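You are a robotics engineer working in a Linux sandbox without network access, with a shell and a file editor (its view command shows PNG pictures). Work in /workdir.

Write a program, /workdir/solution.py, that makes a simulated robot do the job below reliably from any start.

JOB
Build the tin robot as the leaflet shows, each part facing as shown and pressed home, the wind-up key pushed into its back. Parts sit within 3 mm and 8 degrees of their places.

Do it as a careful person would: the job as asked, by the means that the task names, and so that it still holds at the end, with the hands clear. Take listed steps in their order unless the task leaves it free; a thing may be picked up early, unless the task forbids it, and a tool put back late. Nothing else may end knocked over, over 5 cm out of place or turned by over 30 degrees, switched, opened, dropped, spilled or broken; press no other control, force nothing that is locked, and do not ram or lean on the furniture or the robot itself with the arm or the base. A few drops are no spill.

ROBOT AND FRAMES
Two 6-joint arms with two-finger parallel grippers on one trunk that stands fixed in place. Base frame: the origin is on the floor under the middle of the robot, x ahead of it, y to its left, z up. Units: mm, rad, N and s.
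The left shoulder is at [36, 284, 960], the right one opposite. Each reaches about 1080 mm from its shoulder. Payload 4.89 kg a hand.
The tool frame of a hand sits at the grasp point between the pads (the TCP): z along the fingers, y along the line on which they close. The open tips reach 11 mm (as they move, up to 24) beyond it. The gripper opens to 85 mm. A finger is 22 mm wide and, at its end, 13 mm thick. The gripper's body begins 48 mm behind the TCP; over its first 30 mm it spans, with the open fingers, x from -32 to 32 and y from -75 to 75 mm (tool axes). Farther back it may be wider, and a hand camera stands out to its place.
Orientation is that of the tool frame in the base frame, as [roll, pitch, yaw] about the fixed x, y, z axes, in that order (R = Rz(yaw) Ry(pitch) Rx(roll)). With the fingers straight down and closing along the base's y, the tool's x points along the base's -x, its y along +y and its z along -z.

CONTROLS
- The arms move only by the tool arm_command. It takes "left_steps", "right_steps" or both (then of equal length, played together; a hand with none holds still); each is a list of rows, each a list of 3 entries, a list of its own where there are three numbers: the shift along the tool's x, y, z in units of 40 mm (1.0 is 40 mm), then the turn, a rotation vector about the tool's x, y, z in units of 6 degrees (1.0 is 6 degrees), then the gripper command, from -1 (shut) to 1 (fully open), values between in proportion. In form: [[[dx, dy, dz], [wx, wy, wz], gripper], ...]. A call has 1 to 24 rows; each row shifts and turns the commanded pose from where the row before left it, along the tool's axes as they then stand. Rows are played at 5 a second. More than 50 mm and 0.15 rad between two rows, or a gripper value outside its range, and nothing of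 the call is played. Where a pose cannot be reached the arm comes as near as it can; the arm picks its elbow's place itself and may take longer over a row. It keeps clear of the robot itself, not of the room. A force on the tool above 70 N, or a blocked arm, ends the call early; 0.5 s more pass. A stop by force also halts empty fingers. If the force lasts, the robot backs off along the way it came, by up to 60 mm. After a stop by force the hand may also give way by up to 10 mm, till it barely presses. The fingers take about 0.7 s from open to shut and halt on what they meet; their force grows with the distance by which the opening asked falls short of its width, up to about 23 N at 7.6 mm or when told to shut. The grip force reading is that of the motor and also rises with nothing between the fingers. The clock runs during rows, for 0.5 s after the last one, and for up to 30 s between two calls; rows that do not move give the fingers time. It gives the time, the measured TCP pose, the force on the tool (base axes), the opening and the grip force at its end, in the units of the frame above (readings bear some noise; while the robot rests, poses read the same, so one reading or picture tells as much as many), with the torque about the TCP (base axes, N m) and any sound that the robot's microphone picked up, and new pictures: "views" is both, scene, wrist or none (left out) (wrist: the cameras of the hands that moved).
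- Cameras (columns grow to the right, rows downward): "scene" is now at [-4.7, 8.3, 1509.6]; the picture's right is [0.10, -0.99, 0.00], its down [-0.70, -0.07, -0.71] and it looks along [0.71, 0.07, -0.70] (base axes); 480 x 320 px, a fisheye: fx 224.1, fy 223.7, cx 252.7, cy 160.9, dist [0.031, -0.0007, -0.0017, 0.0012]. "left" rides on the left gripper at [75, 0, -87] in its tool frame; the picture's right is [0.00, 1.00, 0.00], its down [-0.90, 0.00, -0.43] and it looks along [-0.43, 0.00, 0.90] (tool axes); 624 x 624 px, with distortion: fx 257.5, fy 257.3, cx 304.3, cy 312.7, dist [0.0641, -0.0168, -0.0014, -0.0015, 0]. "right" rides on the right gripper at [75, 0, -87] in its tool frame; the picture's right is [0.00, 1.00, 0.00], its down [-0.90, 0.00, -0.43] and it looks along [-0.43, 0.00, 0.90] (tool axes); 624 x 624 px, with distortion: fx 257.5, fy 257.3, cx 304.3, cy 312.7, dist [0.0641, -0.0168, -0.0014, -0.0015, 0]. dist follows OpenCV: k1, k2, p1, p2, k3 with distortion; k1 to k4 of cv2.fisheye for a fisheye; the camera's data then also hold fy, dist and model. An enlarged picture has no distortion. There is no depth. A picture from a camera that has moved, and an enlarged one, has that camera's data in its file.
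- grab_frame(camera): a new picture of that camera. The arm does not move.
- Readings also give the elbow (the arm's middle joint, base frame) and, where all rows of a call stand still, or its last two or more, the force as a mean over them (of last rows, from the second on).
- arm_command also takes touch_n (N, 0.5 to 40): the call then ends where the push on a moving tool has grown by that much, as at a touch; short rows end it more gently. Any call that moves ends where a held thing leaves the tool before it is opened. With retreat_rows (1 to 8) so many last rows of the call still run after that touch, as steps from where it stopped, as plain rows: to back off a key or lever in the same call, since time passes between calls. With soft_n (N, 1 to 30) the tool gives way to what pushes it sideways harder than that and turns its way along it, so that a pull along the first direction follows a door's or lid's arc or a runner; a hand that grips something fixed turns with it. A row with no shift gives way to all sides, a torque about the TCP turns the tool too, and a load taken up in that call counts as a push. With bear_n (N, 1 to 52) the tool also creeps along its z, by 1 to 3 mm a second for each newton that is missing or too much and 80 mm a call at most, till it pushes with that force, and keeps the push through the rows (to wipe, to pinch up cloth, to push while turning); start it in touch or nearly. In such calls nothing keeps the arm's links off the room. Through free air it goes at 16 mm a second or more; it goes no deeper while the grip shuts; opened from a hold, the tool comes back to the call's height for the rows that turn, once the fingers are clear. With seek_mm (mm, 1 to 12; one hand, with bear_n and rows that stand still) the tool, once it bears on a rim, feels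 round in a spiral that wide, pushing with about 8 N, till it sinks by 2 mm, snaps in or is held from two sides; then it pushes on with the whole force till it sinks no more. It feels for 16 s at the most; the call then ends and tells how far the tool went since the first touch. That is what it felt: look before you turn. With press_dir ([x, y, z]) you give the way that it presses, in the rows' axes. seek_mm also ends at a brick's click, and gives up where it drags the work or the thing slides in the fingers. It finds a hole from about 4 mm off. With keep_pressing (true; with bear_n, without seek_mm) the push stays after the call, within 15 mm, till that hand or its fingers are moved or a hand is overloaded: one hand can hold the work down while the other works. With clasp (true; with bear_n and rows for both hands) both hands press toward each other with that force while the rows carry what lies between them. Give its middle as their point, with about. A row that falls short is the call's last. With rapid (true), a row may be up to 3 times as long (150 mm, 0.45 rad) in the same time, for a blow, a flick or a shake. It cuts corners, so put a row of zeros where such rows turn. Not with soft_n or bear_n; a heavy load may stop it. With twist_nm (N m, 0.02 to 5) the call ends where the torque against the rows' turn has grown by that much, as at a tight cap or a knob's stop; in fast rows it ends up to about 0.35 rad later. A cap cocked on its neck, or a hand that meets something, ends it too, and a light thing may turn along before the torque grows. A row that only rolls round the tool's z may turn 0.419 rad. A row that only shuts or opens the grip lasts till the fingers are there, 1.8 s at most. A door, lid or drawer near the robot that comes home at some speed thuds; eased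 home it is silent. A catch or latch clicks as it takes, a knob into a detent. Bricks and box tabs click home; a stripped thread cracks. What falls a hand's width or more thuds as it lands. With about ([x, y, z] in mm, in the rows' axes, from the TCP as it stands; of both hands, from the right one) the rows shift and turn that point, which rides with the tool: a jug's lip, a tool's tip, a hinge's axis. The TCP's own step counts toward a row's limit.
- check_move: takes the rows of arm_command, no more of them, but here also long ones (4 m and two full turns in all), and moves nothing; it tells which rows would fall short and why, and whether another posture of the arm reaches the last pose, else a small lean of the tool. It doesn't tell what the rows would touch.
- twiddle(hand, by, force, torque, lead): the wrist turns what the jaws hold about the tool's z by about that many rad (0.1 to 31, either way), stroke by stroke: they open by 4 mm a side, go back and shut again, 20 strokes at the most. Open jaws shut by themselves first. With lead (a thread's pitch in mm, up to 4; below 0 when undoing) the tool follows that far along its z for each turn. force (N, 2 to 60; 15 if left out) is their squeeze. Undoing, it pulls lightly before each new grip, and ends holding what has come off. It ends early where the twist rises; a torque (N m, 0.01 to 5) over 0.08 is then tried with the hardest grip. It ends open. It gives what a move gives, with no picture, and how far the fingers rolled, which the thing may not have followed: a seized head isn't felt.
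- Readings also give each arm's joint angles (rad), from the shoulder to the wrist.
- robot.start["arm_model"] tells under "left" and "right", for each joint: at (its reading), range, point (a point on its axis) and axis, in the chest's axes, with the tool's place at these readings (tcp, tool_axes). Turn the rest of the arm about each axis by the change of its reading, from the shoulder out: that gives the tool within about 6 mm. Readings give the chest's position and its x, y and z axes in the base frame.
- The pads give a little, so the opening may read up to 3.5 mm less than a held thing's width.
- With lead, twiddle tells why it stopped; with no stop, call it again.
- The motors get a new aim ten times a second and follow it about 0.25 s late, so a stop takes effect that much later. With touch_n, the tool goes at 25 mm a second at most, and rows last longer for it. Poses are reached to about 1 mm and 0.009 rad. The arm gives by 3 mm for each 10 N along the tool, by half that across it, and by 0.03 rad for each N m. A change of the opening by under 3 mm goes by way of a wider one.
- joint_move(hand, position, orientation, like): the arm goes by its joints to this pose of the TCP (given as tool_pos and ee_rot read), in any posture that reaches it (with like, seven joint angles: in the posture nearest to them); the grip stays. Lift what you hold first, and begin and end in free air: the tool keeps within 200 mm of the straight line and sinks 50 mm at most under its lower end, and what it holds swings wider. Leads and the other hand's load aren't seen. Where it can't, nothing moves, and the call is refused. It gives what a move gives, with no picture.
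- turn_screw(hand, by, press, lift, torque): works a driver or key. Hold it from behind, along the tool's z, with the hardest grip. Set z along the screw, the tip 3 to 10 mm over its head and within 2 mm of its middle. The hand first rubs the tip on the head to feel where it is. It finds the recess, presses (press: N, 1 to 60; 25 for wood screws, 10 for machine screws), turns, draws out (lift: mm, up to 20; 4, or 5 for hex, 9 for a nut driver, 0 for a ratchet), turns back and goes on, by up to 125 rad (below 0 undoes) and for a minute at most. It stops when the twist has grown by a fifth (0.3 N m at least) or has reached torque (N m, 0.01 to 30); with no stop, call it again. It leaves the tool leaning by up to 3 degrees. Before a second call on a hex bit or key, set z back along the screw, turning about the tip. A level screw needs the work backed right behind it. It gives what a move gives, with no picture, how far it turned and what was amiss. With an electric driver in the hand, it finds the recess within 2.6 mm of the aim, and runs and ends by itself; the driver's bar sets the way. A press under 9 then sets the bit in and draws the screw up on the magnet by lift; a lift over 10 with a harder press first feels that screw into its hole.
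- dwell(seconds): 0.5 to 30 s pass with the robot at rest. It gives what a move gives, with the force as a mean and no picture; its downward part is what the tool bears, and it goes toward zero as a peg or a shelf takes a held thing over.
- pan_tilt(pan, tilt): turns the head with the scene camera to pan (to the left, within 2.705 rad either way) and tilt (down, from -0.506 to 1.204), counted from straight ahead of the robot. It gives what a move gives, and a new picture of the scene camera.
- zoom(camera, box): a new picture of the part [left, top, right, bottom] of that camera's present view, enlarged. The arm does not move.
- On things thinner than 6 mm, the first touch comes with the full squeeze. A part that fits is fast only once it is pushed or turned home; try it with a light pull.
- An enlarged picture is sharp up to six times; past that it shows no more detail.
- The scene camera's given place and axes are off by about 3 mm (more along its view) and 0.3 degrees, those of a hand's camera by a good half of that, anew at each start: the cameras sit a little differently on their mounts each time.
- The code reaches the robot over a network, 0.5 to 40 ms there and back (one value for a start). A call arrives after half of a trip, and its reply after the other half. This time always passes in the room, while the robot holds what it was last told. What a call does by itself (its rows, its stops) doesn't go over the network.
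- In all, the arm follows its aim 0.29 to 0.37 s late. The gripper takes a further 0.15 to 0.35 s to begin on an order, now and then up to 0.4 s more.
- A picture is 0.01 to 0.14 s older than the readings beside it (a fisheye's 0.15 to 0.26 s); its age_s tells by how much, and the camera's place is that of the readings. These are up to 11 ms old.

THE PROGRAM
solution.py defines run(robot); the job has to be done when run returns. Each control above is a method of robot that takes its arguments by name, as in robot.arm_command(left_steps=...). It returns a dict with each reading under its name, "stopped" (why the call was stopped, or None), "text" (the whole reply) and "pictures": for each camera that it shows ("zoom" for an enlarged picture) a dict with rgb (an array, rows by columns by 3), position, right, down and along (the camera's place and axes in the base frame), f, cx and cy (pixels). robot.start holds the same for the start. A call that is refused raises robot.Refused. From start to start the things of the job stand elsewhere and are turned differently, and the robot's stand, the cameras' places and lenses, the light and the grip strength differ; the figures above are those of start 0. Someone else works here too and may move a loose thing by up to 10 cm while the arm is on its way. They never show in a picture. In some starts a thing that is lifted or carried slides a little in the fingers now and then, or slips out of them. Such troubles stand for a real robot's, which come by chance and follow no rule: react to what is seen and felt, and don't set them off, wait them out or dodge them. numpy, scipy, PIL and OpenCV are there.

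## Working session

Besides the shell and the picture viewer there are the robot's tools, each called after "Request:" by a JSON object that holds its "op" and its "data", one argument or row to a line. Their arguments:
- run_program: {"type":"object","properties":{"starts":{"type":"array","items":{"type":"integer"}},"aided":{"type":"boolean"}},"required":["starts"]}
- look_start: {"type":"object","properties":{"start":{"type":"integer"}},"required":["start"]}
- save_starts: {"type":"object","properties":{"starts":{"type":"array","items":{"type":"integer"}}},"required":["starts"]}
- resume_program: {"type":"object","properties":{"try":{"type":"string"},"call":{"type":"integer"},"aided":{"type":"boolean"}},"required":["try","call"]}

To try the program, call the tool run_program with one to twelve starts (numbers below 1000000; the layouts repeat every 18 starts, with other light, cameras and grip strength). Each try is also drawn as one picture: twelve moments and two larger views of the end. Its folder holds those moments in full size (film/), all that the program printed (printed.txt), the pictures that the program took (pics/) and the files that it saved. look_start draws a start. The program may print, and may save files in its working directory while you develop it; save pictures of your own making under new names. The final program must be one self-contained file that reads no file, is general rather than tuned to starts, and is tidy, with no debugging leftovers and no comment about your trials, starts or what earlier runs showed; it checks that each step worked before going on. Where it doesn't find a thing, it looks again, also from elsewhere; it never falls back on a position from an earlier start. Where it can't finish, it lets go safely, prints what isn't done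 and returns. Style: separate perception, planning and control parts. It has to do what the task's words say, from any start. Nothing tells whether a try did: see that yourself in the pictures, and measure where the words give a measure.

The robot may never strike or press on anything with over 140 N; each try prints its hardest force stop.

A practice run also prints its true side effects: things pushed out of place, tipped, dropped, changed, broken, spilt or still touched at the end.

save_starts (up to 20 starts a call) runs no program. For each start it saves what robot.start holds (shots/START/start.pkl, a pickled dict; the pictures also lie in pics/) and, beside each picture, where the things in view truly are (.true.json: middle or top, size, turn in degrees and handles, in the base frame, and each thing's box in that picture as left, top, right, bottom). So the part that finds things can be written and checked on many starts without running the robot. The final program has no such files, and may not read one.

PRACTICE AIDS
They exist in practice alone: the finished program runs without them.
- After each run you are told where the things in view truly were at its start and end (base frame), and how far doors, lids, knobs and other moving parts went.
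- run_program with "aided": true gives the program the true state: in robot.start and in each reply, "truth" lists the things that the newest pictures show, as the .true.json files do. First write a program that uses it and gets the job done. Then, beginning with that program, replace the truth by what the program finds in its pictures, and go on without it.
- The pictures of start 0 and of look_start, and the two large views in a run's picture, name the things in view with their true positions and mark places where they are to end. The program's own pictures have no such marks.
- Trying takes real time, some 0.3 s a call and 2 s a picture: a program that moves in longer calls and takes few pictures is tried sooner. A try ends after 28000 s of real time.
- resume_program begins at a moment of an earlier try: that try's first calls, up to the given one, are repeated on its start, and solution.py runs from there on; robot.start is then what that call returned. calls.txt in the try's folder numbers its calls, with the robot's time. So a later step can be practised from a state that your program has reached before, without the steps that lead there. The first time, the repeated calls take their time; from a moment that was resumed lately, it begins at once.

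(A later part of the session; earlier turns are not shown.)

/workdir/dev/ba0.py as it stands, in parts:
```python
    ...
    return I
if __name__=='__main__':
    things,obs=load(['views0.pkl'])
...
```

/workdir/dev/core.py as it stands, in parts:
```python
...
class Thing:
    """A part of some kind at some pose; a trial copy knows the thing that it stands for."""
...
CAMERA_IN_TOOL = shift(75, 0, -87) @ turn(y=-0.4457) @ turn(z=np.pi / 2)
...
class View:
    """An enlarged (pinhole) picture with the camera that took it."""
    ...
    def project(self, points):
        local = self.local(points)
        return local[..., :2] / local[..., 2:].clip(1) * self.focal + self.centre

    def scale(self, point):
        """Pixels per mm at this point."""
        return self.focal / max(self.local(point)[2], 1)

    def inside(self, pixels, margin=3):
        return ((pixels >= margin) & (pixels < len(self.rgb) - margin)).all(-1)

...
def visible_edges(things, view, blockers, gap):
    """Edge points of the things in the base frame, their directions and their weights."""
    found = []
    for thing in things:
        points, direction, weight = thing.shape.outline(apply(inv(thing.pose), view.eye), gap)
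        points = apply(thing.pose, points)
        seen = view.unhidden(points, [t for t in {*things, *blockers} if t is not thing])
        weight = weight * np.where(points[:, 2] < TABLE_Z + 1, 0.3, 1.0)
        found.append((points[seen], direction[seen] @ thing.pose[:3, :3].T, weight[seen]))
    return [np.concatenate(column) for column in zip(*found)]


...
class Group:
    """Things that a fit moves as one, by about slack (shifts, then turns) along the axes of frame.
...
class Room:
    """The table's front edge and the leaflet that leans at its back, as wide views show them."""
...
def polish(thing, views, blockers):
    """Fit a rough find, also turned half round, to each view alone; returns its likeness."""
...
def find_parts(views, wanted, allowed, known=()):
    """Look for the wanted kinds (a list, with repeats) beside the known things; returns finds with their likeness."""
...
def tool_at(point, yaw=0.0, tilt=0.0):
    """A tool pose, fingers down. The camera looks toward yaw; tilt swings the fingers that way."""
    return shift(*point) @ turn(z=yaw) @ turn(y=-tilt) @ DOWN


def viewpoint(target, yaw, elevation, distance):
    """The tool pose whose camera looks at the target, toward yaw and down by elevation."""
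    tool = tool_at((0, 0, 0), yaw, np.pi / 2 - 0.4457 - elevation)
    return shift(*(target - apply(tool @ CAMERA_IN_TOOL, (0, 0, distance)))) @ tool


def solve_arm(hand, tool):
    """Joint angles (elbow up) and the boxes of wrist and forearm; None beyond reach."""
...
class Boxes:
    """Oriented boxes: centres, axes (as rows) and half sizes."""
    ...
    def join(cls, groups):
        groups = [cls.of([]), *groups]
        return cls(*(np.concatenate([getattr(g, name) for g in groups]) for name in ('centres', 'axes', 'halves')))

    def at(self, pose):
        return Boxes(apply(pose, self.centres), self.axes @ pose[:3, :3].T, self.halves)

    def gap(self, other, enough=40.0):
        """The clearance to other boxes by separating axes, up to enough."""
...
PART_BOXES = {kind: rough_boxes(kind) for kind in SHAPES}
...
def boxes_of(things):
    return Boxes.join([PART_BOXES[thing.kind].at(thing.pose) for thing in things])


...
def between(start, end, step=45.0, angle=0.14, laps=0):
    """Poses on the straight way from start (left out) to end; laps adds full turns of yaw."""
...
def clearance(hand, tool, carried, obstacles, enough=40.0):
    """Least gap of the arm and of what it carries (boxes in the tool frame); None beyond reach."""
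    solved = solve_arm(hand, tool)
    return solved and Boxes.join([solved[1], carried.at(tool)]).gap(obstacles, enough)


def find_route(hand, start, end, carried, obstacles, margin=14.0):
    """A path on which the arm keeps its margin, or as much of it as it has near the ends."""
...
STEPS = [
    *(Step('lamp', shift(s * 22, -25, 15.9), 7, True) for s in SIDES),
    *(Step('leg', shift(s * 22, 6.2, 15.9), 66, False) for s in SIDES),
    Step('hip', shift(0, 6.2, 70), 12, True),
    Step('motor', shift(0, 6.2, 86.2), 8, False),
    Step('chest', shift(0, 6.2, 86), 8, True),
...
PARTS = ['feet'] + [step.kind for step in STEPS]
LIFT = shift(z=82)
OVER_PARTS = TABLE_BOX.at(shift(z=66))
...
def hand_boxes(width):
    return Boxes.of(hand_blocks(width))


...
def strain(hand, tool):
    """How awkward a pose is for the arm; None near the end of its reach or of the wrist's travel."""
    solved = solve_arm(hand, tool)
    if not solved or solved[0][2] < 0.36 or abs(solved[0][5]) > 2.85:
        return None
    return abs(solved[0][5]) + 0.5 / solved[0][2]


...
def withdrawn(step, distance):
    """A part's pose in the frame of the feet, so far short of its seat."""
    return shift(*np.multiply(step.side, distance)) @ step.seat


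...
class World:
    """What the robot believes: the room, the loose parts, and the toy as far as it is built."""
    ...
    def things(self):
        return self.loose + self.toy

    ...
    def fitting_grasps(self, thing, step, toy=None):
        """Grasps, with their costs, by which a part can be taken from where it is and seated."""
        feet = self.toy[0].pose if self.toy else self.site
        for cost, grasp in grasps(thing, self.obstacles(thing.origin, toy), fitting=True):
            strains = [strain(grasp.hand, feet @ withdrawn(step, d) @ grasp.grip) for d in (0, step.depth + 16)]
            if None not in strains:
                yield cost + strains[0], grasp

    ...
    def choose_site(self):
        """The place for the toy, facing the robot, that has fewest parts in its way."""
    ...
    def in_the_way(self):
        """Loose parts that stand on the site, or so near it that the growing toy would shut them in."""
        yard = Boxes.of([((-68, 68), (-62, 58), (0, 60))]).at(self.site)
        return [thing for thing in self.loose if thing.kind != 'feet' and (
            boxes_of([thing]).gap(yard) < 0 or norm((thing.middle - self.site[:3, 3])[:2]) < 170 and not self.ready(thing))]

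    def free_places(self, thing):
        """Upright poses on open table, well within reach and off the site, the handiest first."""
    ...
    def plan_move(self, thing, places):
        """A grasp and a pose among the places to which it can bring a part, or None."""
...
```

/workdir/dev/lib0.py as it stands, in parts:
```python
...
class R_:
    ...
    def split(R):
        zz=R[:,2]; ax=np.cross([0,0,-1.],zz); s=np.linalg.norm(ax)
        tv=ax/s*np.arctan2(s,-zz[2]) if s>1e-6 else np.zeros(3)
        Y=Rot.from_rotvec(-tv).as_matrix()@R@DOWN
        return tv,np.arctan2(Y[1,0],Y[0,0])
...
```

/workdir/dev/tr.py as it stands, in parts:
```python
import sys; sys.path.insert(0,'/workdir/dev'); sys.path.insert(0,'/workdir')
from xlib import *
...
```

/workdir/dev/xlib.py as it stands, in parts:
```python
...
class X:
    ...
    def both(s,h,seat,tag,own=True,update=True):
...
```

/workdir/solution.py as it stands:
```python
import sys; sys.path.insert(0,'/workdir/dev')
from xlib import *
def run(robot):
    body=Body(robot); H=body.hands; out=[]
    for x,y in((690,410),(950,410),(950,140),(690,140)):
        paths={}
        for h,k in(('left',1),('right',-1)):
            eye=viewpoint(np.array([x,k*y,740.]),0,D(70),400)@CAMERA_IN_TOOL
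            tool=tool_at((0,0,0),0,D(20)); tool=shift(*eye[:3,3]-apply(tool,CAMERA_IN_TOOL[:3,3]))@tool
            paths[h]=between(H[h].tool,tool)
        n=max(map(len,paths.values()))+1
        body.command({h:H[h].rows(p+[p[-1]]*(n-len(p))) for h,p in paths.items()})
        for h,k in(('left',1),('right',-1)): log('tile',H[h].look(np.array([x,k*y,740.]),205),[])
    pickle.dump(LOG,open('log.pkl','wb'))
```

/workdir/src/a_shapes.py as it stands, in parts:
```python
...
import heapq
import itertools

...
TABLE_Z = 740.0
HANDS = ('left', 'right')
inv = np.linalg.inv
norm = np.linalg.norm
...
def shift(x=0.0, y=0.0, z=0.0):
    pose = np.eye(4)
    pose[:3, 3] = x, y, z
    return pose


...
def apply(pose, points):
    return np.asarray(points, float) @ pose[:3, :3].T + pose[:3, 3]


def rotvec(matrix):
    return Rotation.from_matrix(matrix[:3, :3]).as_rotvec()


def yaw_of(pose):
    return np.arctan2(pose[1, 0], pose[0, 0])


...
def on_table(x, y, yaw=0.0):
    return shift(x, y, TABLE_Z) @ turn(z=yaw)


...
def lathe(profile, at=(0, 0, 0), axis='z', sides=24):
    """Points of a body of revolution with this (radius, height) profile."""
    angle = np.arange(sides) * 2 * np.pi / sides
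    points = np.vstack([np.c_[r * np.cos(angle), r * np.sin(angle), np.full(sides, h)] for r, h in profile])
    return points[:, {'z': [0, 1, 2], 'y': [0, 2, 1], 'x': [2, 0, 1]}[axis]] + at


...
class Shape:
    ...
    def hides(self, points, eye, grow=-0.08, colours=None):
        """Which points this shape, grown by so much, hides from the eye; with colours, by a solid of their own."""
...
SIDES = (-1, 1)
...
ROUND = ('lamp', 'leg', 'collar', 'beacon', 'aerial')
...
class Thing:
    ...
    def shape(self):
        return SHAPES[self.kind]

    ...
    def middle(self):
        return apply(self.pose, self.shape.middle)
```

```bash
cd /workdir; grep -h -i "heard\|stop" runs/01[1-8]*/printed.txt | cut -c1-220 | sort | uniq | head -12; head -c 1500 runs/018_start0/calls.txt | tail -c 700
cat > src/f_control.py <<'E'


# ------------------------------------------------------------------ control

class Trouble(Exception):
    """A step did not go as planned."""


class Hand:
    """One arm with its gripper and camera. Its load, if any, has the pose hold in the tool frame."""

    def __init__(self, body, name):
        self.body, self.name, self.sign = body, name, 1 if name == 'left' else -1
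        self.lens = body.robot.start['pictures'][name]
        self.error = np.zeros(7)
        self.asked = 85.0
        self.load = self.hold = self.grasp = None

    def reading(self, name):
        return self.body.state[f'{self.name}_{name}']

    @property
    def other(self):
        return self.body.hands[HANDS[self.name == HANDS[0]]]

    @property
    def tool(self):
        pose = shift(*self.reading('tool_pos'))
        pose[:3, :3] = Rotation.from_euler('xyz', self.reading('ee_rot')).as_matrix()
        return pose

    @property
    def width(self):
        return self.reading('grip_width')

    @property
    def carried(self):
        """Boxes round the hand and its load, in the tool frame."""
        if self.load:
            return Boxes.join([hand_boxes(round(self.width)), PART_BOXES[self.load.kind].at(self.hold)])
        return Boxes.join([hand_boxes(round(self.width)), hand_boxes(round(self.asked))])

    @property
    def bulk(self):
        """Ample boxes round the forearm, the hand and its load."""
        solved = solve_arm(self.name, self.tool)
        boxes = Boxes.join([self.carried.at(self.tool), *(solved[1:] if solved else ())])
        return Boxes(boxes.centres, boxes.axes, boxes.halves + 14)

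    def rows(self, path):
        rows, before = [], self.tool
        for pose in path:
            step = inv(before) @ pose
            rows.append([(step[:3, 3] / 40).tolist(), (rotvec(step) / np.radians(6)).tolist(), self.asked / 42.5 - 1])
            before = pose
        return rows

    def play(self, path, **options):
        """Follow a path; returns why the arm stopped early, or None."""
        while path:
            stopped = self.body.command({self.name: self.rows(path[:24])}, **options)
            if stopped:
                return stopped
            path = path[24:] and between(self.tool, path[24]) + path[25:]
        return None

    def glide(self, *legs, **options):
        """Go straight along legs, each a pose and the mm a row; a compliant call lands more exactly than a plain one."""
        path = [self.tool]
        for pose, step in legs:
            path += between(path[-1], pose, step)
        return self.play(path[1:], soft_n=30, **options)

    def settle(self, target, within=0.45):
        for _ in range(3):
            off = inv(target) @ self.tool
            if norm(off[:2, 3]) < within and abs(off[2, 3]) < 2 * within and norm(rotvec(off)) < 0.01:
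                break
            self.glide((target, 12))

    def fingers(self, width):
        self.asked = float(np.clip(width, 0, 85))
        self.play([self.tool] * 2)

    def bear(self, force, rows=5, **options):
        """Press along the tool's z."""
        self.play([self.tool] * rows, bear_n=force, **options)

    def look(self, point, radius):
        """An enlarged picture of the ball around a point."""
        local = apply(inv(self.tool @ CAMERA_IN_TOOL), point)
        flat = local[:2] / max(local[2], 20)
        k1, k2 = self.lens['dist'][:2]
        spread = min(flat @ flat, 2.0)
        bent = flat * (1 + k1 * spread + k2 * spread ** 2)
        size = len(self.lens['rgb'])
        half = int(np.clip(radius / max(local[2], 20) * self.lens['f'] * np.sqrt(1 + spread), size / 12, size / 2 - 1))
        u, v = np.clip(bent * self.lens['f'] + (self.lens['cx'], self.lens['cy']), half, size - half).astype(int).tolist()
        reply = self.body.robot.zoom(camera=self.name, box=[u - half, v - half, u + half, v + half])
        hands = [(hand.name, hand.tool, hand.width) for hand in self.body.hands.values()]
        return View(reply['pictures']['zoom'], self.name, self.error, hands)


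class Body:
    """The robot with its latest readings and the sounds that it has heard."""

    def __init__(self, robot):
        self.robot, self.state, self.sounds = robot, robot.start, set()
        self.hands = {name: Hand(self, name) for name in HANDS}

    def note(self, reply):
        self.state = reply
        self.sounds.update(re.findall(r'\w+', ' '.join(re.findall(r'heard:(.*)', reply['text']))))
        return reply['stopped']

    def command(self, rows, **options):
        return self.note(self.robot.arm_command(**{name + '_steps': r for name, r in rows.items()}, **options))

    def together(self, goals):
        """Move both hands straight to their goals through open air."""
        paths = {name: between(self.hands[name].tool, goal) for name, goal in goals.items()}
        count = max(map(len, paths.values())) + 2
        for first in range(0, count, 24):
            rows = {name: self.hands[name].rows((path + path[-1:] * count)[first:min(first + 24, count)])
                    for name, path in paths.items()}
            if self.command(rows):
                raise Trouble('an arm was stopped in open air')
E
cat > src/g_job.py <<'E'


# ---------------------------------------------------------------------- job

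TILES = ((675, 410), (950, 410), (950, 140), (675, 140))
CAMERA_SLACK = (2.0, 2.0, 3.0, 0.006, 0.006, 0.006, 0.003)
CAMERA_DRIFT = (0.3, 0.3, 0.3, 0.002, 0.002, 0.002, 1e-4)
TOY_SLACK = (2, 2, 0.2, 2e-3, 2e-3, 0.04)
HELD_SLACK = (1.5, 0.7, 2, 0.01, 0.05, 0.02)
SEATED_SLACK = (1, 1, 2.5, 0.03, 0.03, 0.04)
CONFIRMED = 0.36
HOVER = 14.0


def table_slack(thing, distance, angle):
    return distance, distance, 0.01, 1e-4, 1e-4, 1e-4 if thing.kind in ROUND else angle


def overlook(point):
    """A tool pose from which the camera sees the table far around a point."""
    eye = (viewpoint(np.asarray(point, float), 0, np.radians(70), 400) @ CAMERA_IN_TOOL)[:3, 3]
    tool = tool_at((0, 0, 0), 0, np.radians(20))
    return shift(*eye - apply(tool, CAMERA_IN_TOOL[:3, 3])) @ tool


class Builder:
    """Carries out the job, checking each step."""

    def __init__(self, robot):
        self.body = Body(robot)
        self.hands = self.body.hands
        self.world = None

    # Getting about

    def route(self, hand, start, goal):
        bulk = hand.other.bulk
        obstacles = Boxes.join([self.world.obstacles(), OVER_PARTS, bulk])
        if (clearance(hand.name, goal, hand.carried, bulk) or 0) > 8:
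            return find_route(hand.name, start, goal, hand.carried, obstacles)
        return None

    def go(self, hand, goal, lift=False, make_way=True):
        """Travel to a pose above the loose parts, if asked after rising straight up."""
        rise = between(hand.tool, LIFT @ hand.tool, 28) if lift else []
        start = LIFT @ hand.tool if lift else hand.tool
        path = self.route(hand, start, goal)
        if path is None and make_way:
            self.park(hand.other)
            path = self.route(hand, start, goal)
        if path is None:
            raise Trouble(f'the {hand.name} hand has no free way')
        stopped = hand.play(rise + rise[-1:] + path + [goal] * 2)
        if stopped:
            raise Trouble(f'the {hand.name} hand was stopped: {stopped}')

    def park(self, hand):
        goal = tool_at((600, hand.sign * 400, 1020))
        if np.abs(goal - hand.tool)[:3, 3].max() > 20:
            self.go(hand, goal, make_way=False)

    def can_stand(self, hand, tool):
        """Whether a hand has room at a pose, the other hand aside."""
        obstacles = Boxes.join([self.world.obstacles(), OVER_PARTS])
        return strain(hand.name, tool) is not None and clearance(hand.name, tool, hand.carried, obstacles) > 20

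    # Looking

    def wide_views(self):
        """Pictures of the whole table, taken with both hands."""
        views = []
        for x, y in TILES:
            points = {name: (x, hand.sign * y, TABLE_Z) for name, hand in self.hands.items()}
            self.body.together({name: overlook(point) for name, point in points.items()})
            views += [self.hands[name].look(point, 205) for name, point in points.items()]
        return views

    def survey(self):
        """Find the parts, correct both cameras on them, and tell fronts from backs."""
        views = self.wide_views()
        room = Room(views)
        self.world = World(room, list(find_parts(views, PARTS, room.holds)))
        self.calibrate(views, 4.0)
        for hand in self.hands.values():
            views += self.circle(hand)
        self.calibrate(views, 4.0)
        for thing in self.world.loose:
            self.tell_front(thing)

    def calibrate(self, views, reach):
        groups = [Group([thing], table_slack(thing, 5, 0.1)) for thing in self.world.loose]
        fit(groups, views, camera_slack=CAMERA_SLACK, reach=reach, gap=2.0)
        for view in views:
            self.hands[view.camera].error = view.error

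    def circle(self, hand):
        """Close pictures of one large part from several sides."""
        def stands(thing):
            poses = [viewpoint(thing.middle, yaw, elevation, distance) for yaw, elevation, distance in
                     ((np.pi / 2, 0.95, 190), (0, 0.7, 200), (-np.pi / 2, 0.95, 190), (np.pi, 1.15, 250))]
            return sorted((pose for pose in poses if self.can_stand(hand, pose)), key=lambda p: solve_arm(hand.name, p)[0][5])

        large = [thing for thing in self.world.loose if thing.kind not in ROUND]
        target = max(large, key=lambda thing: len(stands(thing)) + thing.shape.radius / 50 + hand.sign * thing.middle[1] / 400)
        views = []
        for pose in stands(target):
            self.go(hand, pose)
            views.append(hand.look(target.middle, 100))
        return views

    def tell_front(self, thing):
        """Look squarely at the front or back of a part that is nearly alike on both."""
        if thing.kind not in ('hip', 'chest', 'head'):
            return
        hands = sorted(self.hands.values(), key=lambda hand: -hand.sign * thing.middle[1])
        for aside, elevation, side, hand in itertools.product((0.2, -0.2, 0.8, -0.8, 1.1, -1.1), (0.7, 0.95), SIDES, hands):
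            pose = viewpoint(thing.middle, yaw_of(thing.pose) - side * np.pi / 2 + aside, elevation, 220)
            if self.can_stand(hand, pose):
                self.go(hand, pose)
                view = hand.look(thing.middle, 2 * thing.shape.radius)
                polish(thing, [view], [t for t in self.world.things if t is not thing])
                return

    def sight(self, hand, thing, distance=2.0, angle=0.05):
        """Measure a part on the table from close by; returns whether it is there."""
        view, before = hand.look(thing.middle, thing.shape.radius + 18), thing.pose
        group = Group([thing], table_slack(thing, distance, angle))
        seek(group, [view], self.world.things, 600)
        fit([group], [view], self.world.things, reach=0.5)
        if group.share < CONFIRMED:
            thing.pose = before
        return group.share >= CONFIRMED

    def watch(self, hand, step):
        """Stand a free hand where its camera sees a step's seat from the side."""
        seat = self.world.toy[0].pose @ withdrawn(step, step.depth)
        ring = apply(seat, lathe([(12, 4)], sides=8))
        options = []
        for rank, (azimuth, elevation) in enumerate(itertools.product(
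                (100, 85, 70) if step.kind == 'key' else (45, 60, 30, 75), (20, 32))):
            pose = viewpoint(seat[:3, 3], -hand.sign * np.radians(azimuth), np.radians(elevation), 290)
            eye = (pose @ CAMERA_IN_TOOL)[:3, 3]
            if self.can_stand(hand, pose):
                hidden = sum(t.shape.hides(apply(inv(t.pose), ring), apply(inv(t.pose), eye)).sum() for t in self.world.loose)
                options.append((rank + 2 * hidden, pose))
        for _, pose in sorted(options, key=lambda option: option[0]):
            if np.abs(pose - hand.tool)[:3, 3].max() < 15:
                return
            if self.route(hand, hand.tool, pose):
                self.go(hand, pose, make_way=False)
                return

    def compare(self, part, hands, point, radius):
        """Fit the toy and one part (a group) to new pictures; returns the toy's group."""
        views = [hand.look(point, radius) for hand in hands]
        toy = Group([thing for thing in self.world.toy if thing not in part.things], TOY_SLACK)
        blockers = self.world.things + part.things
        seek(toy, views, blockers, 900)
        seek(part, views, blockers, 1200)
        fit([toy, part], views, blockers, CAMERA_DRIFT, reach=0.9)
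        return toy

    # Handling

    def take(self, thing, grasp):
        """Close a hand on a part that stands on the table."""
        hand = self.hands[grasp.hand]
        thing.pose, hand.asked = grasp.pose, grasp.opening
        self.go(hand, LIFT @ thing.pose @ grasp.grip)
        if not self.sight(hand, thing):
            raise Trouble(f'the {thing.kind} is not where it was')
        tool = thing.pose @ grasp.grip
        if hand.glide((shift(z=LIFT[2, 3] - 8) @ tool, 12), (tool, 5), touch_n=6):
            hand.glide((LIFT @ tool, 20))
            raise Trouble(f'something is in the way of the {thing.kind}')
        hand.settle(tool, 0.8)
        hand.fingers(0)
        if not -3.5 < hand.width - grasp.width < 2.5:
            hand.fingers(grasp.opening)
            hand.glide((LIFT @ tool, 20))
            raise Trouble(f'the fingers did not find the {thing.kind}')
        missed = (inv(hand.tool) @ tool)[:3, 3]
        hand.load, hand.grasp, hand.hold = thing, grasp, shift(missed[0], 0, missed[2]) @ inv(grasp.grip)
        self.world.loose.remove(thing)
        return hand

    def let_go(self, hand, opening, rise):
        """Open the fingers and rise clear; returns the part."""
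        thing, hand.load = hand.load, None
        thing.pose = hand.tool @ hand.hold
        hand.fingers(opening)
        hand.glide((shift(z=rise) @ hand.tool, 20))
        return thing

    def put_down(self, hand, pose, lift=True):
        """Set the load on the table at a pose."""
        tool = pose @ inv(hand.hold)
        self.go(hand, LIFT @ tool, lift)
        hand.glide((shift(z=LIFT[2, 3] - 8) @ tool, 12), (shift(z=6) @ tool, 5), (shift(z=-5) @ tool, 2), touch_n=3)
        if hand.tool[2, 3] > tool[2, 3] + 12:
            hand.glide((LIFT @ tool, 20))
            raise Trouble('something stands on the place')
        thing = self.let_go(hand, hand.grasp.opening, LIFT[2, 3])
        thing.pose = on_table(*thing.pose[:2, 3], yaw_of(thing.pose))
        self.world.loose.append(thing)
        if not self.sight(hand, thing):
            raise Trouble(f'the {thing.kind} is not where it was set down')

    def move(self, thing, places):
        plan = self.world.plan_move(thing, places)
        if not plan:
            raise Trouble(f'no way to move the {thing.kind}')
        self.put_down(self.take(thing, plan[0]), plan[1])

    # Building

    def lay_foundation(self):
        """Clear a site and stand the foot unit on it, facing the robot."""
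        world = self.world
        world.choose_site()
        for thing in world.in_the_way():
            self.move(thing, world.free_places(thing))
        feet = next(thing for thing in world.loose if thing.kind == 'feet')
        self.move(feet, iter([world.site]))
        world.loose.remove(feet)
        world.toy.append(feet)

    def fetch(self, step):
        """Take a part for a step, first moving it to a better place if need be."""
        for _ in range(3):
            parts = [thing for thing in self.world.loose if thing.kind == step.kind]
            options = [(cost, thing, grasp) for thing in parts for cost, grasp in self.world.fitting_grasps(thing, step)]
            if options:
                _, thing, grasp = min(options, key=lambda option: option[0])
                self.watch(self.hands[grasp.hand].other, step)
                return self.take(thing, grasp)
            self.move(parts[0], self.world.free_places(parts[0]))
        raise Trouble(f'the {step.kind} cannot be gripped for fitting')

    def aim(self, hand, step, distance):
        """The tool pose that holds the load so far short of its seat; a panel keeps off the chest till it is low."""
        off = shift(y=-4) if step.kind == 'panel' and distance > step.depth + 8 else np.eye(4)
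        return self.world.toy[0].pose @ off @ withdrawn(step, distance) @ inv(hand.hold)

    def short_of(self, step, pose):
        """How far a part at this pose is short of its seat."""
        return ((inv(self.world.toy[0].pose) @ pose)[:3, 3] - step.seat[:3, 3]) @ step.side

    def present(self, hand, step):
        """Bring the load to just before its seat."""
        obstacles = Boxes.join([boxes_of(self.world.toy), OVER_PARTS])
        distance = step.depth + HOVER
        while step.kind != 'key' and hand.carried.at(self.aim(hand, step, distance)).gap(obstacles) < 13:
            distance += 4
        self.go(hand, self.aim(hand, step, distance), lift=True)
        if distance > step.depth + HOVER:
            hand.glide((self.aim(hand, step, distance - 4), 12), (self.aim(hand, step, step.depth + HOVER), 5), touch_n=4)
        self.watch(hand.other, step)

    def line_up(self, hand, step):
        """Measure the toy and the load with both cameras."""
        load = hand.load
        load.pose = hand.tool @ hand.hold
        point = (apply(self.world.toy[0].pose, withdrawn(step, step.depth - 10)[:3, 3]) + load.middle) / 2
        part = Group([load], HELD_SLACK, hand.tool)
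        toy = self.compare(part, (hand, hand.other), point, max(60, norm(load.middle - point) + load.shape.radius + 8))
        if min(toy.share, part.share) < CONFIRMED:
            raise Trouble('the toy or the held part is not as expected')
        hand.hold = inv(hand.tool) @ load.pose

    def insert(self, hand, step):
        """Ease the load in till it meets resistance; returns how far it is short then."""
        hand.settle(self.aim(hand, step, step.depth + 3))
        legs = [(step.depth - 3, 1.5), (2.5, 4), (-0.7, 1.5)]
        hand.glide(*((self.aim(hand, step, distance), pace) for distance, pace in legs), touch_n=3)
        return self.short_of(step, hand.tool @ hand.hold)

    def inspect(self, thing, step, hands):
        """Whether a part is seen at its seat."""
        thing.pose = self.world.toy[0].pose @ step.seat
        part = Group([thing], SEATED_SLACK)
        self.compare(part, hands, thing.middle, max(60, thing.shape.radius + 20))
        seat = self.world.toy[0].pose @ step.seat
        off, thing.pose = inv(seat) @ thing.pose, seat
        return part.share >= CONFIRMED and norm(apply(off, thing.shape.middle) - thing.shape.middle) < 2.2

    def fit_part(self, step):
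        hand = self.fetch(step)
        self.present(hand, step)
        self.body.sounds.clear()
        for _ in range(3):
            self.line_up(hand, step)
            if self.insert(hand, step) < 4.5:
                break
            hand.glide((self.aim(hand, step, step.depth + 6), 8), (self.aim(hand, step, step.depth + HOVER), 8))
        else:
            raise Trouble(f'the {step.kind} does not go in')
        if step.snaps and 'snap' not in self.body.sounds:
            hand.bear(11)
        thing = self.let_go(hand, hand.grasp.width + 12, 50)
        self.world.toy.append(thing)
        if not self.inspect(thing, step, [hand.other]):
            raise Trouble(f'the {step.kind} is not seen at its seat')

    def build(self):
        if not self.world:
            self.survey()
        if not self.world.toy:
            self.lay_foundation()
        while len(self.world.toy) <= len(STEPS):
            self.fit_part(STEPS[len(self.world.toy) - 1])
        for hand in self.hands.values():
            self.park(hand)


def run(robot):
    Builder(robot).build()
E
sed -i 's/^import itertools/&\nimport re/' src/a_shapes.py
python3 - <<'E'
p='/workdir/src/b_fit.py'; s=open(p).read()
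s=s.replace('''    found = []
    for thing in things:
        points, direction''','''    found = [(np.zeros((0, 3)), np.zeros((0, 3)), np.zeros(0))]
    for thing in things:
        if not view.inside(view.project(thing.middle), -thing.shape.radius * view.scale(thing.middle)) or \\
                view.local(thing.middle)[2] < thing.shape.radius:
            continue
        points, direction''')
open(p,'w').write(s)
E
cat > dev/trace.py <<'E'


# ---- development harness (not part of the final program)
import pickle, time, traceback, os, copy
np.set_printoptions(precision=1, suppress=True, linewidth=200)
RESUME = None
STOP_AFTER = None
_B = [None]; _N = [0]; _PIC = [0]; _TAG = ['']
_out = open('trace.txt', 'w')
def say(*a):
    b = _B[0]
    print(f"[{b.body.state['time']:.0f} c{_N[0]}]" if b else '', *a, file=_out, flush=True)
def P(p): return f'{p[:3,3]} r{np.degrees(rotvec(p))}'
class Counting:
    def __init__(s, r): s._r = r; s.start = r.start; s.Refused = r.Refused
    def __getattr__(s, n):
        f = getattr(s._r, n)
        def g(**k):
            _N[0] += 1; rep = f(**k)
            if n != 'zoom':
                extra = [l[:110] for l in rep['text'].split('\n') if not any(x in l for x in ('_tool_pos', '_ee_rot', '_ft_force', '_torque', '_grip_width', '_grasp_force', 'joint angles', '_elbow', 'chest ', 'head pan', 'time:', 'mean force'))]
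                if extra or rep['stopped']:
                    h = 'left' if 'left_steps' in k else 'right'
                    say('   >', h[0], {a: b for a, b in k.items() if 'steps' not in a}, np.array(rep[h + '_ft_force']), 'w', rep[h + '_grip_width'], ' | '.join(extra), '' if not rep['stopped'] or rep['stopped'][:20] in rep['text'] else rep['stopped'])
            return rep
        return g
_look = Hand.look
def look(self, point, radius):
    v = _look(self, point, radius); v.n = _PIC[0]; _PIC[0] += 1
    d = norm((self.tool @ CAMERA_IN_TOOL)[:3, 3] - v.given[:3, 3])
    if d > 0.4: say('   moving picture', v.n, round(d, 2))
    dump(v, []); return v
Hand.look = look
def dump(v, things):
    os.makedirs('v', exist_ok=True)
    pickle.dump((_TAG[0], dict(rgb=cv2.imencode('.jpg', v.rgb, [1, 97, cv2.IMWRITE_JPEG_SAMPLING_FACTOR, cv2.IMWRITE_JPEG_SAMPLING_FACTOR_444])[1], given=v.given, gf=v.given_focal, c=v.centre, hands=v.hands, camera=v.camera, error=v.error), [(t.kind, t.pose) for t in things]), open(f'v/{v.n}.pkl', 'wb'))
_seek = seek
def seek(group, views, *a, **k):
    if not hasattr(group, 'p0'): group.p0 = group.things[0].pose
    return _seek(group, views, *a, **k)
_fit = fit
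def fit(groups, views, *a, **k):
    for g in groups:
        if not hasattr(g, 'p0'): g.p0 = g.things[0].pose
    _fit(groups, views, *a, **k)
    if len(groups) > 3:
        say('  calib', {v.camera: f'{v.error[:3]} {np.degrees(v.error[3:6]).round(2).tolist()} {1000*v.error[6]:.1f}' for v in views}, 'shares', ' '.join(f'{g.things[0].kind[:3]}{g.share*100:.0f}' for g in groups))
    else:
        say('  fit', _TAG[0], [v.n for v in views], ' | '.join(f'{g.things[-1].kind if len(g.things)==1 else "toy"} {g.share:.2f}/{g.length:.0f} {P(inv(g.frame) @ g.things[0].pose @ inv(g.p0) @ g.frame)}' for g in groups))
    for v in views: dump(v, [t for g in groups for t in g.things])
def wrapm(name, before=None, after=None):
    f = getattr(Builder, name)
    def g(self, *a, **k):
        old = _TAG[0]; _TAG[0] = name
        if before: before(self, *a, **k)
        try: r = f(self, *a, **k)
        except Trouble as e:
            if not getattr(e, 'said', 0): say('TROUBLE in', name, e); e.said = 1
            raise
        finally: _TAG[0] = old
        if after: after(self, r, *a, **k)
        return r
    setattr(Builder, name, g)
def save(self, name):
    st = dict(world=self.world, hands={n: {k: v for k, v in h.__dict__.items() if k != 'body'} for n, h in self.hands.items()}, extra={k: v for k, v in self.__dict__.items() if k not in ('body', 'hands', 'world')}, n=_N[0])
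    class Pk(pickle.Pickler):
        def reducer_override(s, o):
            if type(o).__name__ in ('World', 'Room', 'Thing', 'Boxes'): return _blank, (type(o).__name__,), o.__dict__
            if type(o).__name__ in ('Grasp', 'Step'): return _tuple, (type(o).__name__, tuple(o))
            return NotImplemented
        def persistent_id(s, o): return o.__name__ if o is _blank or o is _tuple else None
    Pk(open(f's{_N[0]}.pkl', 'wb')).dump(st); say('== state', name, f'call {_N[0]} cpu {time.process_time():.0f}')
def _blank(n): return globals()[n].__new__(globals()[n])
def _tuple(n, t): return globals()[n](*t)
def load(self, path):
    class Up(pickle.Unpickler):
        def persistent_load(s, n): return globals()[n]
    st = Up(open(path, 'rb')).load(); self.world = st['world']; self.__dict__.update(st['extra']); _N[0] = st['n']
    for n, d in st['hands'].items(): self.hands[n].__dict__.update(d)
class Stop(BaseException): pass
def at_step(self, step):
    save(self, f'{len(self.world.toy)} {step.kind}')
    if STOP_AFTER is not None and len(self.world.toy) > STOP_AFTER: raise Stop
def surveyed(self, r):
    say('found', '; '.join(f'{t.kind} {t.middle[0]:.1f},{t.middle[1]:.1f},{np.degrees(yaw_of(t.pose)):.0f}' for t in self.world.loose))
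wrapm('survey', None, surveyed)
wrapm('lay_foundation', lambda s: save(s, 'foundation'))
wrapm('fit_part', at_step)
wrapm('take', None, lambda s, h, t, g: say('  took', t.kind, h.name, f'w {h.width} ({g.width}) tilt {np.degrees(np.arccos(-g.grip[2,2])):.0f}', P(h.hold @ g.grip)))
wrapm('insert', None, lambda s, r, h, st: say(f'  insert short {r:.1f}', P(inv(s.world.toy[0].pose @ st.seat) @ h.tool @ h.hold)))
wrapm('inspect', None, lambda s, r, *a: r or say('  INSPECT FAILED'))
for _n in ('line_up', 'put_down', 'go', 'tell_front'): wrapm(_n)
_run = run
def run(robot):
    pics = robot.start.get('pictures', {})
    if RESUME: robot.start['pictures'] = {h: None for h in HANDS}
    init = Builder.__init__
    def init2(self, r):
        init(self, r)
        if RESUME:
            load(self, RESUME)
            if 'left_tool_pos' not in self.body.state: self.body.note(r.dwell(seconds=0.5))
        _B[0] = self
    Builder.__init__ = init2
    try: _run(Counting(robot))
    except Stop: pass
    except Exception: say(traceback.format_exc()); print(traceback.format_exc()[-600:])
    b = _B[0]; save(b, 'end')
    if b.world and b.world.toy: say('toy', P(b.world.toy[0].pose))
    print('parts', len(b.world.toy), 'time', b.body.state['time'], 'calls', _N[0], 'cpu', round(time.process_time()))
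E
cat > build.sh <<'E'
#!/bin/bash
# build.sh [dev [python lines]]: concatenates src into solution.py, with "dev" also the tracing harness
cd /workdir; cat src/[a-z]_*.py > dev/core.py; cp dev/core.py solution.py
if [ "$1" = dev ]; then cat dev/trace.py >> solution.py; shift; for l in "$@"; do if [ -f "$l" ]; then cat "$l"; else echo "$l"; fi; done >> solution.py; fi
python3 -m py_compile solution.py
E
./build.sh dev; git add -A >/dev/null; git commit -qm "detector, planner, nominal job"
```

```text
[130.8] touch left [774.7 -24.1 782.8] F[-0.3 -0.4  2. ] w18.0 g22.9 left joints allow a turn about the tool's z of: [3.316, -2.618] | stopped in row 5 (left hand): the force on the tool changed by as much as was asked; 
[137.5] bear 15 left [775.1 -24.1 780.6] F[-3.   2.2 13.5] w18.0 g22.8 left_mean force: [-2.54, 1.8, 12.72] | right_mean force: [0.17, -0.06, 0.07] | left joints allow a turn about the tool's z of: [3.316, -2.618] | hear
[168.3] touch right [776.1 -68.5 787.3] F[ 0.2 -0.5  0.6] w18.1 g22.9 stopped in row 5 (right hand): the force on the tool changed
[169.9] bear 8 right [776.3 -68.5 782.4] F[-1.3 -0.5  7.4] w18.1 g23.6 heard: snap
[217.4] touch left [806.6 -67.5 809.7] F[0.2 0.  0. ] w29.5 g23.2 stopped in row 24 (left hand): the force on the tool changed
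[252.9] touch left [807.1 -22.6 809.6] F[-0.2 -0.4  0.9] w28.8 g22.9 stopped in row 1 (left hand): the force on the tool changed 
[301.2] touch right [806.1 -46.5 832.3] F[-1.  -0.4  0.2] w56.9 g23.1 heard: snap | stopped in row 7 (right hand): the force on the tool changed
[337.1] touch right [807.2 -44.3 872. ] F[0.5 0.6 1. ] w27.8 g22.9 stopped in row 6 (right hand): the force on the tool changed
[343.0] touch right [811.4 -44.  879.9] F[-0.3  0.5 -0.6] w28.1 g22.8 stopped in row 4 (right hand): the force on the tool changed
[383.7] touch left [807.9 -45.1 889.9] F[-0.2 -0.1 -2.1] w49.7 g22.6 heard: snap | stopped in row 6 (left hand): the force on the tool changed 
[393.7] touch left [810.4 -45.2 897.4] F[ 0.3 -0.6  0.3] w50.0 g22.9 stopped in row 17 (left hand): the force on the tool changed
[438.6] touch right [766.7 -45.8 885.9] F[0.6 0.  0.5] w39.7 g23.2 stopped in row 10 (right hand): the force on the tool change
mand
46 76.5 s arm_command
47 77.5 s dwell
48 77.5 s zoom
49 78.5 s arm_command
50 80.5 s arm_command
51 82.7 s arm_command
52 84.1 s arm_command
53 84.2 s zoom
54 88.9 s arm_command
55 89.9 s arm_command
56 91.2 s arm_command
57 92.9 s arm_command
58 94.4 s arm_command
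59 95.4 s dwell
60 95.4 s zoom
61 98.5 s arm_command
62 99.5 s dwell
63 101.6 s arm_command
64 102.6 s dwell
65 102.6 s zoom
66 103.6 s arm_command
67 105.2 s arm_command
68 106.7 s arm_command
69 108.1 s arm_command
70 108.1 s zoom
71 111.9 s arm_command
72 112.9 s dwell
73 116.8 s arm_command
74 117.8 s dwell
75 117.8 s zoom
76 121.7 s arm_command
77 125.4 s arm_command
78 126.3 s arm_command
79 126.3 s zoom
80 127.4 s arm_bash: git: command not found
bash: git: command not found
```

Request:
{"op": "run_program", "data": {
  "starts": [0]
}}

```text
start 0: the program ran to its end; ended at 291 s after 139 calls; force stops 0; side effects: none; picture: runs/021_start0/film.png
truly, at the start (base frame, mm): robot foot unit middle [818.0, -50.0, 781.0], turned 47.0 degrees; ribbed leg middle [708.0, 6.0, 767.0], turned 41.0 degrees; ribbed leg middle [702.0, -110.0, 767.0], turned 178.0 degrees; clockwork motor middle [674.0, -205.0, 762.0], turned 41.0 degrees; dial panel middle [748.0, -269.0, 761.0], turned -76.0 degrees; wind-up key middle [869.0, -268.0, 747.0], turned -54.0 degrees; neck collar middle [916.0, 71.0, 744.0], turned -17.0 degrees; toe lamp middle [686.0, 268.0, 747.0], turned 19.0 degrees; toe lamp middle [952.0, -361.0, 747.0], turned 169.0 degrees; hip block middle [718.0, 115.0, 752.0], turned 106.0 degrees; chest shell middle [832.0, 89.0, 771.0], turned 32.0 degrees; shoulder yoke middle [955.0, 179.0, 765.0], turned -108.0 degrees; claw arm middle [763.0, 250.0, 752.0], turned -99.0 degrees; claw arm middle [963.0, -284.0, 752.0], turned 58.0 degrees; robot head middle [791.0, -153.0, 761.0], turned 63.0 degrees; head beacon middle [939.0, -11.0, 749.0], turned -36.0 degrees
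truly, at the end (base frame, mm): robot foot unit middle [728.0, -16.0, 781.0], turned -91.0 degrees; ribbed leg middle [734.0, -38.0, 783.0], turned -18.0 degrees; ribbed leg middle [734.0, 6.0, 783.0], turned -99.0 degrees; clockwork motor middle [674.0, -205.0, 762.0], turned 41.0 degrees; dial panel middle [748.0, -269.0, 761.0], turned -76.0 degrees; wind-up key middle [869.0, -268.0, 747.0], turned -54.0 degrees; neck collar middle [916.0, 71.0, 744.0], turned -17.0 degrees; toe lamp middle [703.0, 7.0, 763.0], turned 10.0 degrees; toe lamp middle [703.0, -37.0, 763.0], turned 167.0 degrees; hip block middle [733.0, -16.0, 822.0], turned -91.0 degrees; chest shell middle [832.0, 89.0, 771.0], turned 32.0 degrees; shoulder yoke middle [955.0, 179.0, 765.0], turned -108.0 degrees; claw arm middle [763.0, 250.0, 752.0], turned -99.0 degrees; claw arm middle [963.0, -284.0, 752.0], turned 58.0 degrees; robot head middle [791.0, -153.0, 761.0], turned 63.0 degrees; head beacon middle [939.0, -11.0, 749.0], turned -36.0 degrees
st):
  File "solution.py", line 1651, in run
    try: _run(Counting(robot))
         ~~~~^^^^^^^^^^^^^^^^^
  File "solution.py", line 1546, in run
    Builder(robot).build()
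    ~~~~~~~~~~~~~~~~~~~~^^
  File "solution.py", line 1540, in build
    self.fit_part(STEPS[len(self.world.toy) - 1])
    ~~~~~~~~~~~~~^^^^^^^^^^^^^^^^^^^^^^^^^^^^^^^^
  File "solution.py", line 1602, in g
    try: r = f(self, *a, **k)
             ~^^^^^^^^^^^^^^^
  File "solution.py", line 1532, in fit_part
    raise Trouble(f'the {step.kind} is not seen at its seat')
<run_path>.Trouble: the hip is not seen at its seat

parts 6 time 291.4 calls 139 cpu 61
```

```bash
cd /workdir; cut -c1-260 runs/021_start0/trace.txt | head -90
cat > dev/ov.py <<'E'
import sys; sys.path.insert(0,'/workdir/dev')
from core import *
import pickle
def loadview(run,n):
    tag,d,things=pickle.load(open(f'{run}/v/{n}.pkl','rb')); g=d['given']
    v=View(dict(rgb=cv2.imdecode(d['rgb'],1),cx=d['c'][0],cy=d['c'][1],position=g[:3,3],right=g[:3,0],down=g[:3,1],along=g[:3,2],f=d['gf']),d['camera'],d['error'],d['hands'])
    return tag,v,[Thing(k,p) for k,p in things]
def draw(v,T,tag=''):
    im=np.ascontiguousarray(v.rgb[...,::-1])
    for t in T:
        p,d,w=visible_edges([t],v,T,1.2)
        for q,a in zip(v.project(p),w): cv2.circle(im,tuple((q*4).round().astype(int).tolist()),3,(255,0,255) if a>.5 else (255,255,0),-1,cv2.LINE_AA,2)
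    im=np.ascontiguousarray(im[::-1,::-1]); cv2.putText(im,tag,(5,25),0,.8,(255,255,255),2); return im
if __name__=='__main__':
    run,idx=sys.argv[1],eval(sys.argv[2]); cols=int(sys.argv[3]) if len(sys.argv)>3 else 3; size=int(sys.argv[4]) if len(sys.argv)>4 else 500
    ims=[]
    for n in idx:
        tag,v,T=loadview(run,abs(n)); ims.append(cv2.resize(draw(v,T if n>=0 else [],f'{n} {tag}'),(size,size),interpolation=cv2.INTER_AREA))
    ims+=[ims[0]*0]*(-len(ims)%cols)
    cv2.imwrite('/tmp/ov.png',np.vstack([np.hstack(ims[i:i+cols]) for i in range(0,len(ims),cols)]))
E
```

```text
[0 c1]    > l {} [-0.9  1.1 -0.7] w 85.0 left joints allow a turn about the tool's z of: [2.793, -3.142] | right joints allow a turn about the tool's z of: [3.316, -2.793] 
[2 c2]    moving picture 0 1.23
[2 c3]    moving picture 1 0.59
[2 c4]    > l {} [0.1 0.2 0.4] w 85.0 left joints allow a turn about the tool's z of: [2.793, -3.142] | right joints allow a turn about the tool's z of: [3.142, -2.793] 
[5 c5]    moving picture 2 1.09
[5 c6]    moving picture 3 0.84
[5 c7]    > l {} [ 0.2 -0.2  0.5] w 85.0 left joints allow a turn about the tool's z of: [3.142, -2.793] | right joints allow a turn about the tool's z of: [2.793, -3.142] 
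[7 c8]    moving picture 4 1.22
[7 c9]    moving picture 5 0.72
[7 c10]    > l {} [-0.4  0.   0.1] w 85.0 left joints allow a turn about the tool's z of: [3.316, -2.793] | right joints allow a turn about the tool's z of: [2.793, -3.316] 
[10 c11]    moving picture 6 1.33
[10 c12]    moving picture 7 0.73
[10 c12]   calib {'left': '[-0.8  0.3 -0.8] [-0.03, 0.07, -0.12] 0.4', 'right': '[ 1.1 -1.7  3.3] [-0.18, -0.07, -0.19] 1.3'} shares bea68 key35 lam76 pan53 arm52 aer68 arm44 hea56 lam63 hip62 yok52 aer65 leg50 fee53 col68 che44 leg48 mot62
[10 c13]    > l {} [-0.1  1.   0.4] w 85.0 left joints allow a turn about the tool's z of: [1.571, -4.363] 
[42 c14]    moving picture 8 1.24
[42 c15]    > l {} [-0.3 -0.4  0. ] w 85.0 left joints allow a turn about the tool's z of: [3.316, -2.793] 
[46 c16]    moving picture 9 1.01
[46 c17]    > l {} [0.4 0.2 0.5] w 85.0 left joints allow a turn about the tool's z of: [4.887, -1.047] 
[49 c18]    moving picture 10 1.16
[49 c19]    > l {} [ 0.1 -0.2  0.3] w 85.0 left joints allow a turn about the tool's z of: [2.793, -3.142] 
[53 c20]    > r {} [-0.1 -0.2 -0.9] w 85.2 right joints allow a turn about the tool's z of: [4.363, -1.571] 
[56 c21]    moving picture 11 0.93
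[56 c22]    > r {} [ 0.5  0.9 -0.3] w 85.2 right joints allow a turn about the tool's z of: [2.618, -3.316] 
[60 c23]    moving picture 12 0.83
[60 c24]    > r {} [0.3 0.4 0.6] w 85.2 right joints allow a turn about the tool's z of: [1.047, -4.887] 
[64 c25]    moving picture 13 0.73
[64 c25]   calib {'left': '[-0.3  0.3 -1.2] [-0.06, 0.14, -0.12] 1.3', 'right': '[ 1.7 -0.2  4.2] [-0.04, -0.04, -0.2] 0.4'} shares bea70 key36 lam76 pan52 arm52 aer64 arm45 hea53 lam65 hip50 yok50 aer67 leg45 fee52 col56 che40 leg47 mot60
[64 c26]    > r {} [-0.9  0.3 -0.7] w 85.2 right joints allow a turn about the tool's z of: [2.443, -3.491] 
[77 c27]    moving picture 14 0.95
[77 c28]    > l {} [-0.5 -0.5 -0.4] w 85.0 left joints allow a turn about the tool's z of: [0.349, -5.585] 
[83 c29]    moving picture 15 0.78
[83 c30]    > l {} [0.1 0.2 0.2] w 85.0 left joints allow a turn about the tool's z of: [2.443, -3.665] 
[88 c31]    moving picture 16 1.08
[88 c31] found beacon 939.1,-11.0,127; key 869.0,-267.3,-55; lamp 685.3,268.6,-143; panel 747.9,-268.1,-76; arm 762.9,250.7,-99; aerial 811.0,301.5,159; arm 963.2,-283.6,57; head 791.8,-153.1,64; lamp 951.8,-360.9,151; hip 717.8,115.1,107; yoke 954.0,179.1,-10
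[88 c31] == state foundation call 31 cpu 42
[88 c32]    > r {} [ 0.1  0.1 -0.4] w 85.2 right joints allow a turn about the tool's z of: [3.142, -2.793] 
[92 c33]    > l {} [ 0.3 -0.4  0.6] w 50.3 left joints allow a turn about the tool's z of: [2.793, -3.316] 
[94 c34]    moving picture 17 0.86
[94 c34]   fit take [17] leg 0.50/208 [-0.3  0.1 -0. ] r[ 0. -0.  0.]
[94 c35]    > l {'soft_n': 30, 'touch_n': 6} [0.7 0.8 0. ] w 50.3 left joints allow a turn about the tool's z of: [2.793, -3.316] 
[98 c36]    > l {} [-0.2 -0.1  0.4] w 28.9 left joints allow a turn about the tool's z of: [2.793, -3.316] 
[100 c36]   took leg left w 28.9 (30) tilt 0 [0.1 0.  0.4] r[0. 0. 0.]
[100 c37]    > l {} [ 0.  -0.7  0.3] w 28.9 left joints allow a turn about the tool's z of: [2.443, -3.491] 
[103 c38]    > l {'soft_n': 30, 'touch_n': 3} [-1.   0.2  0.3] w 28.9 left joints allow a turn about the tool's z of: [2.443, -3.491] | stopped in row 20 (left hand): the force on the tool changed by as much as was asked; the commanded pose now l 
[107 c39]    > l {} [ 0.2 -0.2 -0.2] w 49.8 left joints allow a turn about the tool's z of: [2.443, -3.491] 
[109 c40]    > l {'soft_n': 30} [ 0.  -0.8 -0.5] w 49.8 left joints allow a turn about the tool's z of: [2.443, -3.491] 
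[110 c41]    moving picture 18 1.23
[110 c41]   fit put_down [18] leg 0.49/206 [ 0.2 -0.1 -0. ] r[-0. -0. -0.]
[110 c42]    > l {} [ 0.1 -0.1  0.1] w 72.0 left joints allow a turn about the tool's z of: [2.618, -3.316] 
[113 c43]    moving picture 19 1.1
[113 c43]   fit take [19] feet 0.56/852 [-0.7 -0.  -0. ] r[ 0.  -0.  -0.2]
[113 c44]    > l {'soft_n': 30, 'touch_n': 6} [-0.2 -0.6 -0.3] w 72.0 left joints allow a turn about the tool's z of: [2.618, -3.316] 
[117 c45]    > l {} [-0.6 -0.1  0.5] w 52.1 left joints allow a turn about the tool's z of: [2.618, -3.316] 
[120 c45]   took feet left w 52.1 (52) tilt 0 [-0.3  0.   0.6] r[0. 0. 0.]
[120 c46]    > l {} [-0.3  0.  -1.8] w 52.1 left joints allow a turn about the tool's z of: [0.175, -5.76] 
[125 c47]    > l {'soft_n': 30, 'touch_n': 3} [ 0.4  0.  -1.3] w 52.1 left joints allow a turn about the tool's z of: [0.175, -5.76] | stopped in row 20 (left hand): the force on the tool changed by as much as was asked; the commanded pose now l 
[130 c48]    > l {} [-0.8  0.6 -0.8] w 72.5 left joints allow a turn about the tool's z of: [0.175, -5.76] 
[132 c49]    > l {'soft_n': 30} [0.1 0.9 0.7] w 72.5 left joints allow a turn about the tool's z of: [0.175, -5.76] 
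[133 c50]    moving picture 20 0.92
[133 c50]   fit put_down [20] feet 0.63/861 [-1.9  0.1 -0. ] r[ 0. -0.  0.]
[133 c50] == state 1 lamp call 50 cpu 44
[133 c51]    > r {} [-0.5 -0.7 -0.4] w 85.2 right joints allow a turn about the tool's z of: [3.491, -2.443] 
[137 c52]    > l {} [-0.2  0.3  0.1] w 38.4 left joints allow a turn about the tool's z of: [2.967, -2.967] 
[142 c53]    > l {} [ 0.8 -0.5 -0.2] w 38.4 left joints allow a turn about the tool's z of: [3.142, -2.793] 
[144 c54]    moving picture 21 1.03
[144 c54]   fit take [21] lamp 0.76/58 [-0.2  0.2 -0. ] r[-0.  0. -0.]
[144 c55]    > l {'soft_n': 30, 'touch_n': 6} [ 0.3  1.4 -0.3] w 38.4 left joints allow a turn about the tool's z of: [3.142, -2.793] 
[148 c56]    > l {} [ 0.2  0.9 -0.6] w 17.9 left joints allow a turn about the tool's z of: [3.142, -2.793] 
[150 c56]   took lamp left w 17.9 (17.9) tilt 0 [0.2 0.  0.6] r[0. 0. 0.]
[150 c57]    > l {} [ 0.  -0.2 -0.6] w 17.9 left joints allow a turn about the tool's z of: [3.316, -2.618] 
[153 c58]    > l {'soft_n': 30, 'touch_n': 4} [-0.2  0.3 -0.5] w 17.9 left joints allow a turn about the tool's z of: [3.316, -2.618] 
[155 c59]    moving picture 22 0.57
[155 c60]    moving picture 23 0.62
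[155 c60]   fit line_up [22, 23] feet 0.61/751 [0.4 0.5 0.1] r[ 0.  -0.   0.2] | lamp 0.68/80 [-0.8  0.1  0.2] r[-0.1  2.   0. ]
[155 c61]    > l {'soft_n': 30} [-0.4  0.4 -0.6] w 17.9 left joints allow a turn about the tool's z of: [3.316, -2.618] 
[157 c62]    > l {'soft_n': 30, 'touch_n': 3} [0.  0.1 1.7] w 17.9 left joints allow a turn about the tool's z of: [3.316, -2.618] | stopped in row 9 (left hand): the force on the tool changed by as much as was asked; the commanded pose now li 
[159 c62]   insert short 1.3 [0.3 0.3 1.3] r[ 0.2 -0.1  0.1]
[159 c63]    > l {'bear_n': 11} [-2.5  1.1 10.8] w 17.9 left joints allow a turn about the tool's z of: [3.316, -2.618] | heard: snap 
[161 c64]    > l {} [ 0.2  0.4 -0.3] w 30.1 left joints allow a turn about the tool's z of: [3.316, -2.618] 
[163 c65]    > l {'soft_n': 30} [ 0.  -0.1  0.7] w 30.1 left joints allow a turn about the tool's z of: [3.316, -2.618] 
[164 c66]    moving picture 24 0.48
[164 c66]   fit inspect [24] feet 0.67/340 [ 0.5  0.  -0.1] r[-0.1 -0.1  0.2] | lamp 0.64/81 [ 0.2 -0.4  0.6] r[ 0.4 -2.1 -0.5]
[164 c66] == state 2 lamp call 66 cpu 46
[164 c67]    > l {} [ 0.1  0.5 -0.1] w 30.1 left joints allow a turn about the tool's z of: [2.618, -3.491] 
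[168 c68]    > r {} [ 0.2  0.4 -0.1] w 37.5 right joints allow a turn about the tool's z of: [3.142, -2.967] 
[171 c69]    moving picture 25 0.98
[171 c69]   fit take [25] lamp 0.76/60 [0.1 0.4 0. ] r[ 0. -0. -0.]
[171 c70]    > r {'soft_n': 30, 'touch_n': 6} [ 0.1  0.6 -0.2] w 37.5 right joints allow a turn about the tool's z of: [3.142, -2.793] 
[175 c71]    > r {'soft_n': 30} [-0.3 -1.2 -0.4] w 37.5 right joints allow a turn about the tool's z of: [3.142, -2.793] 
[176 c72]    > r {} [0.  0.  0.4] w 18.0 right joints allow a turn about the tool's z of: [3.142, -2.793] 
```

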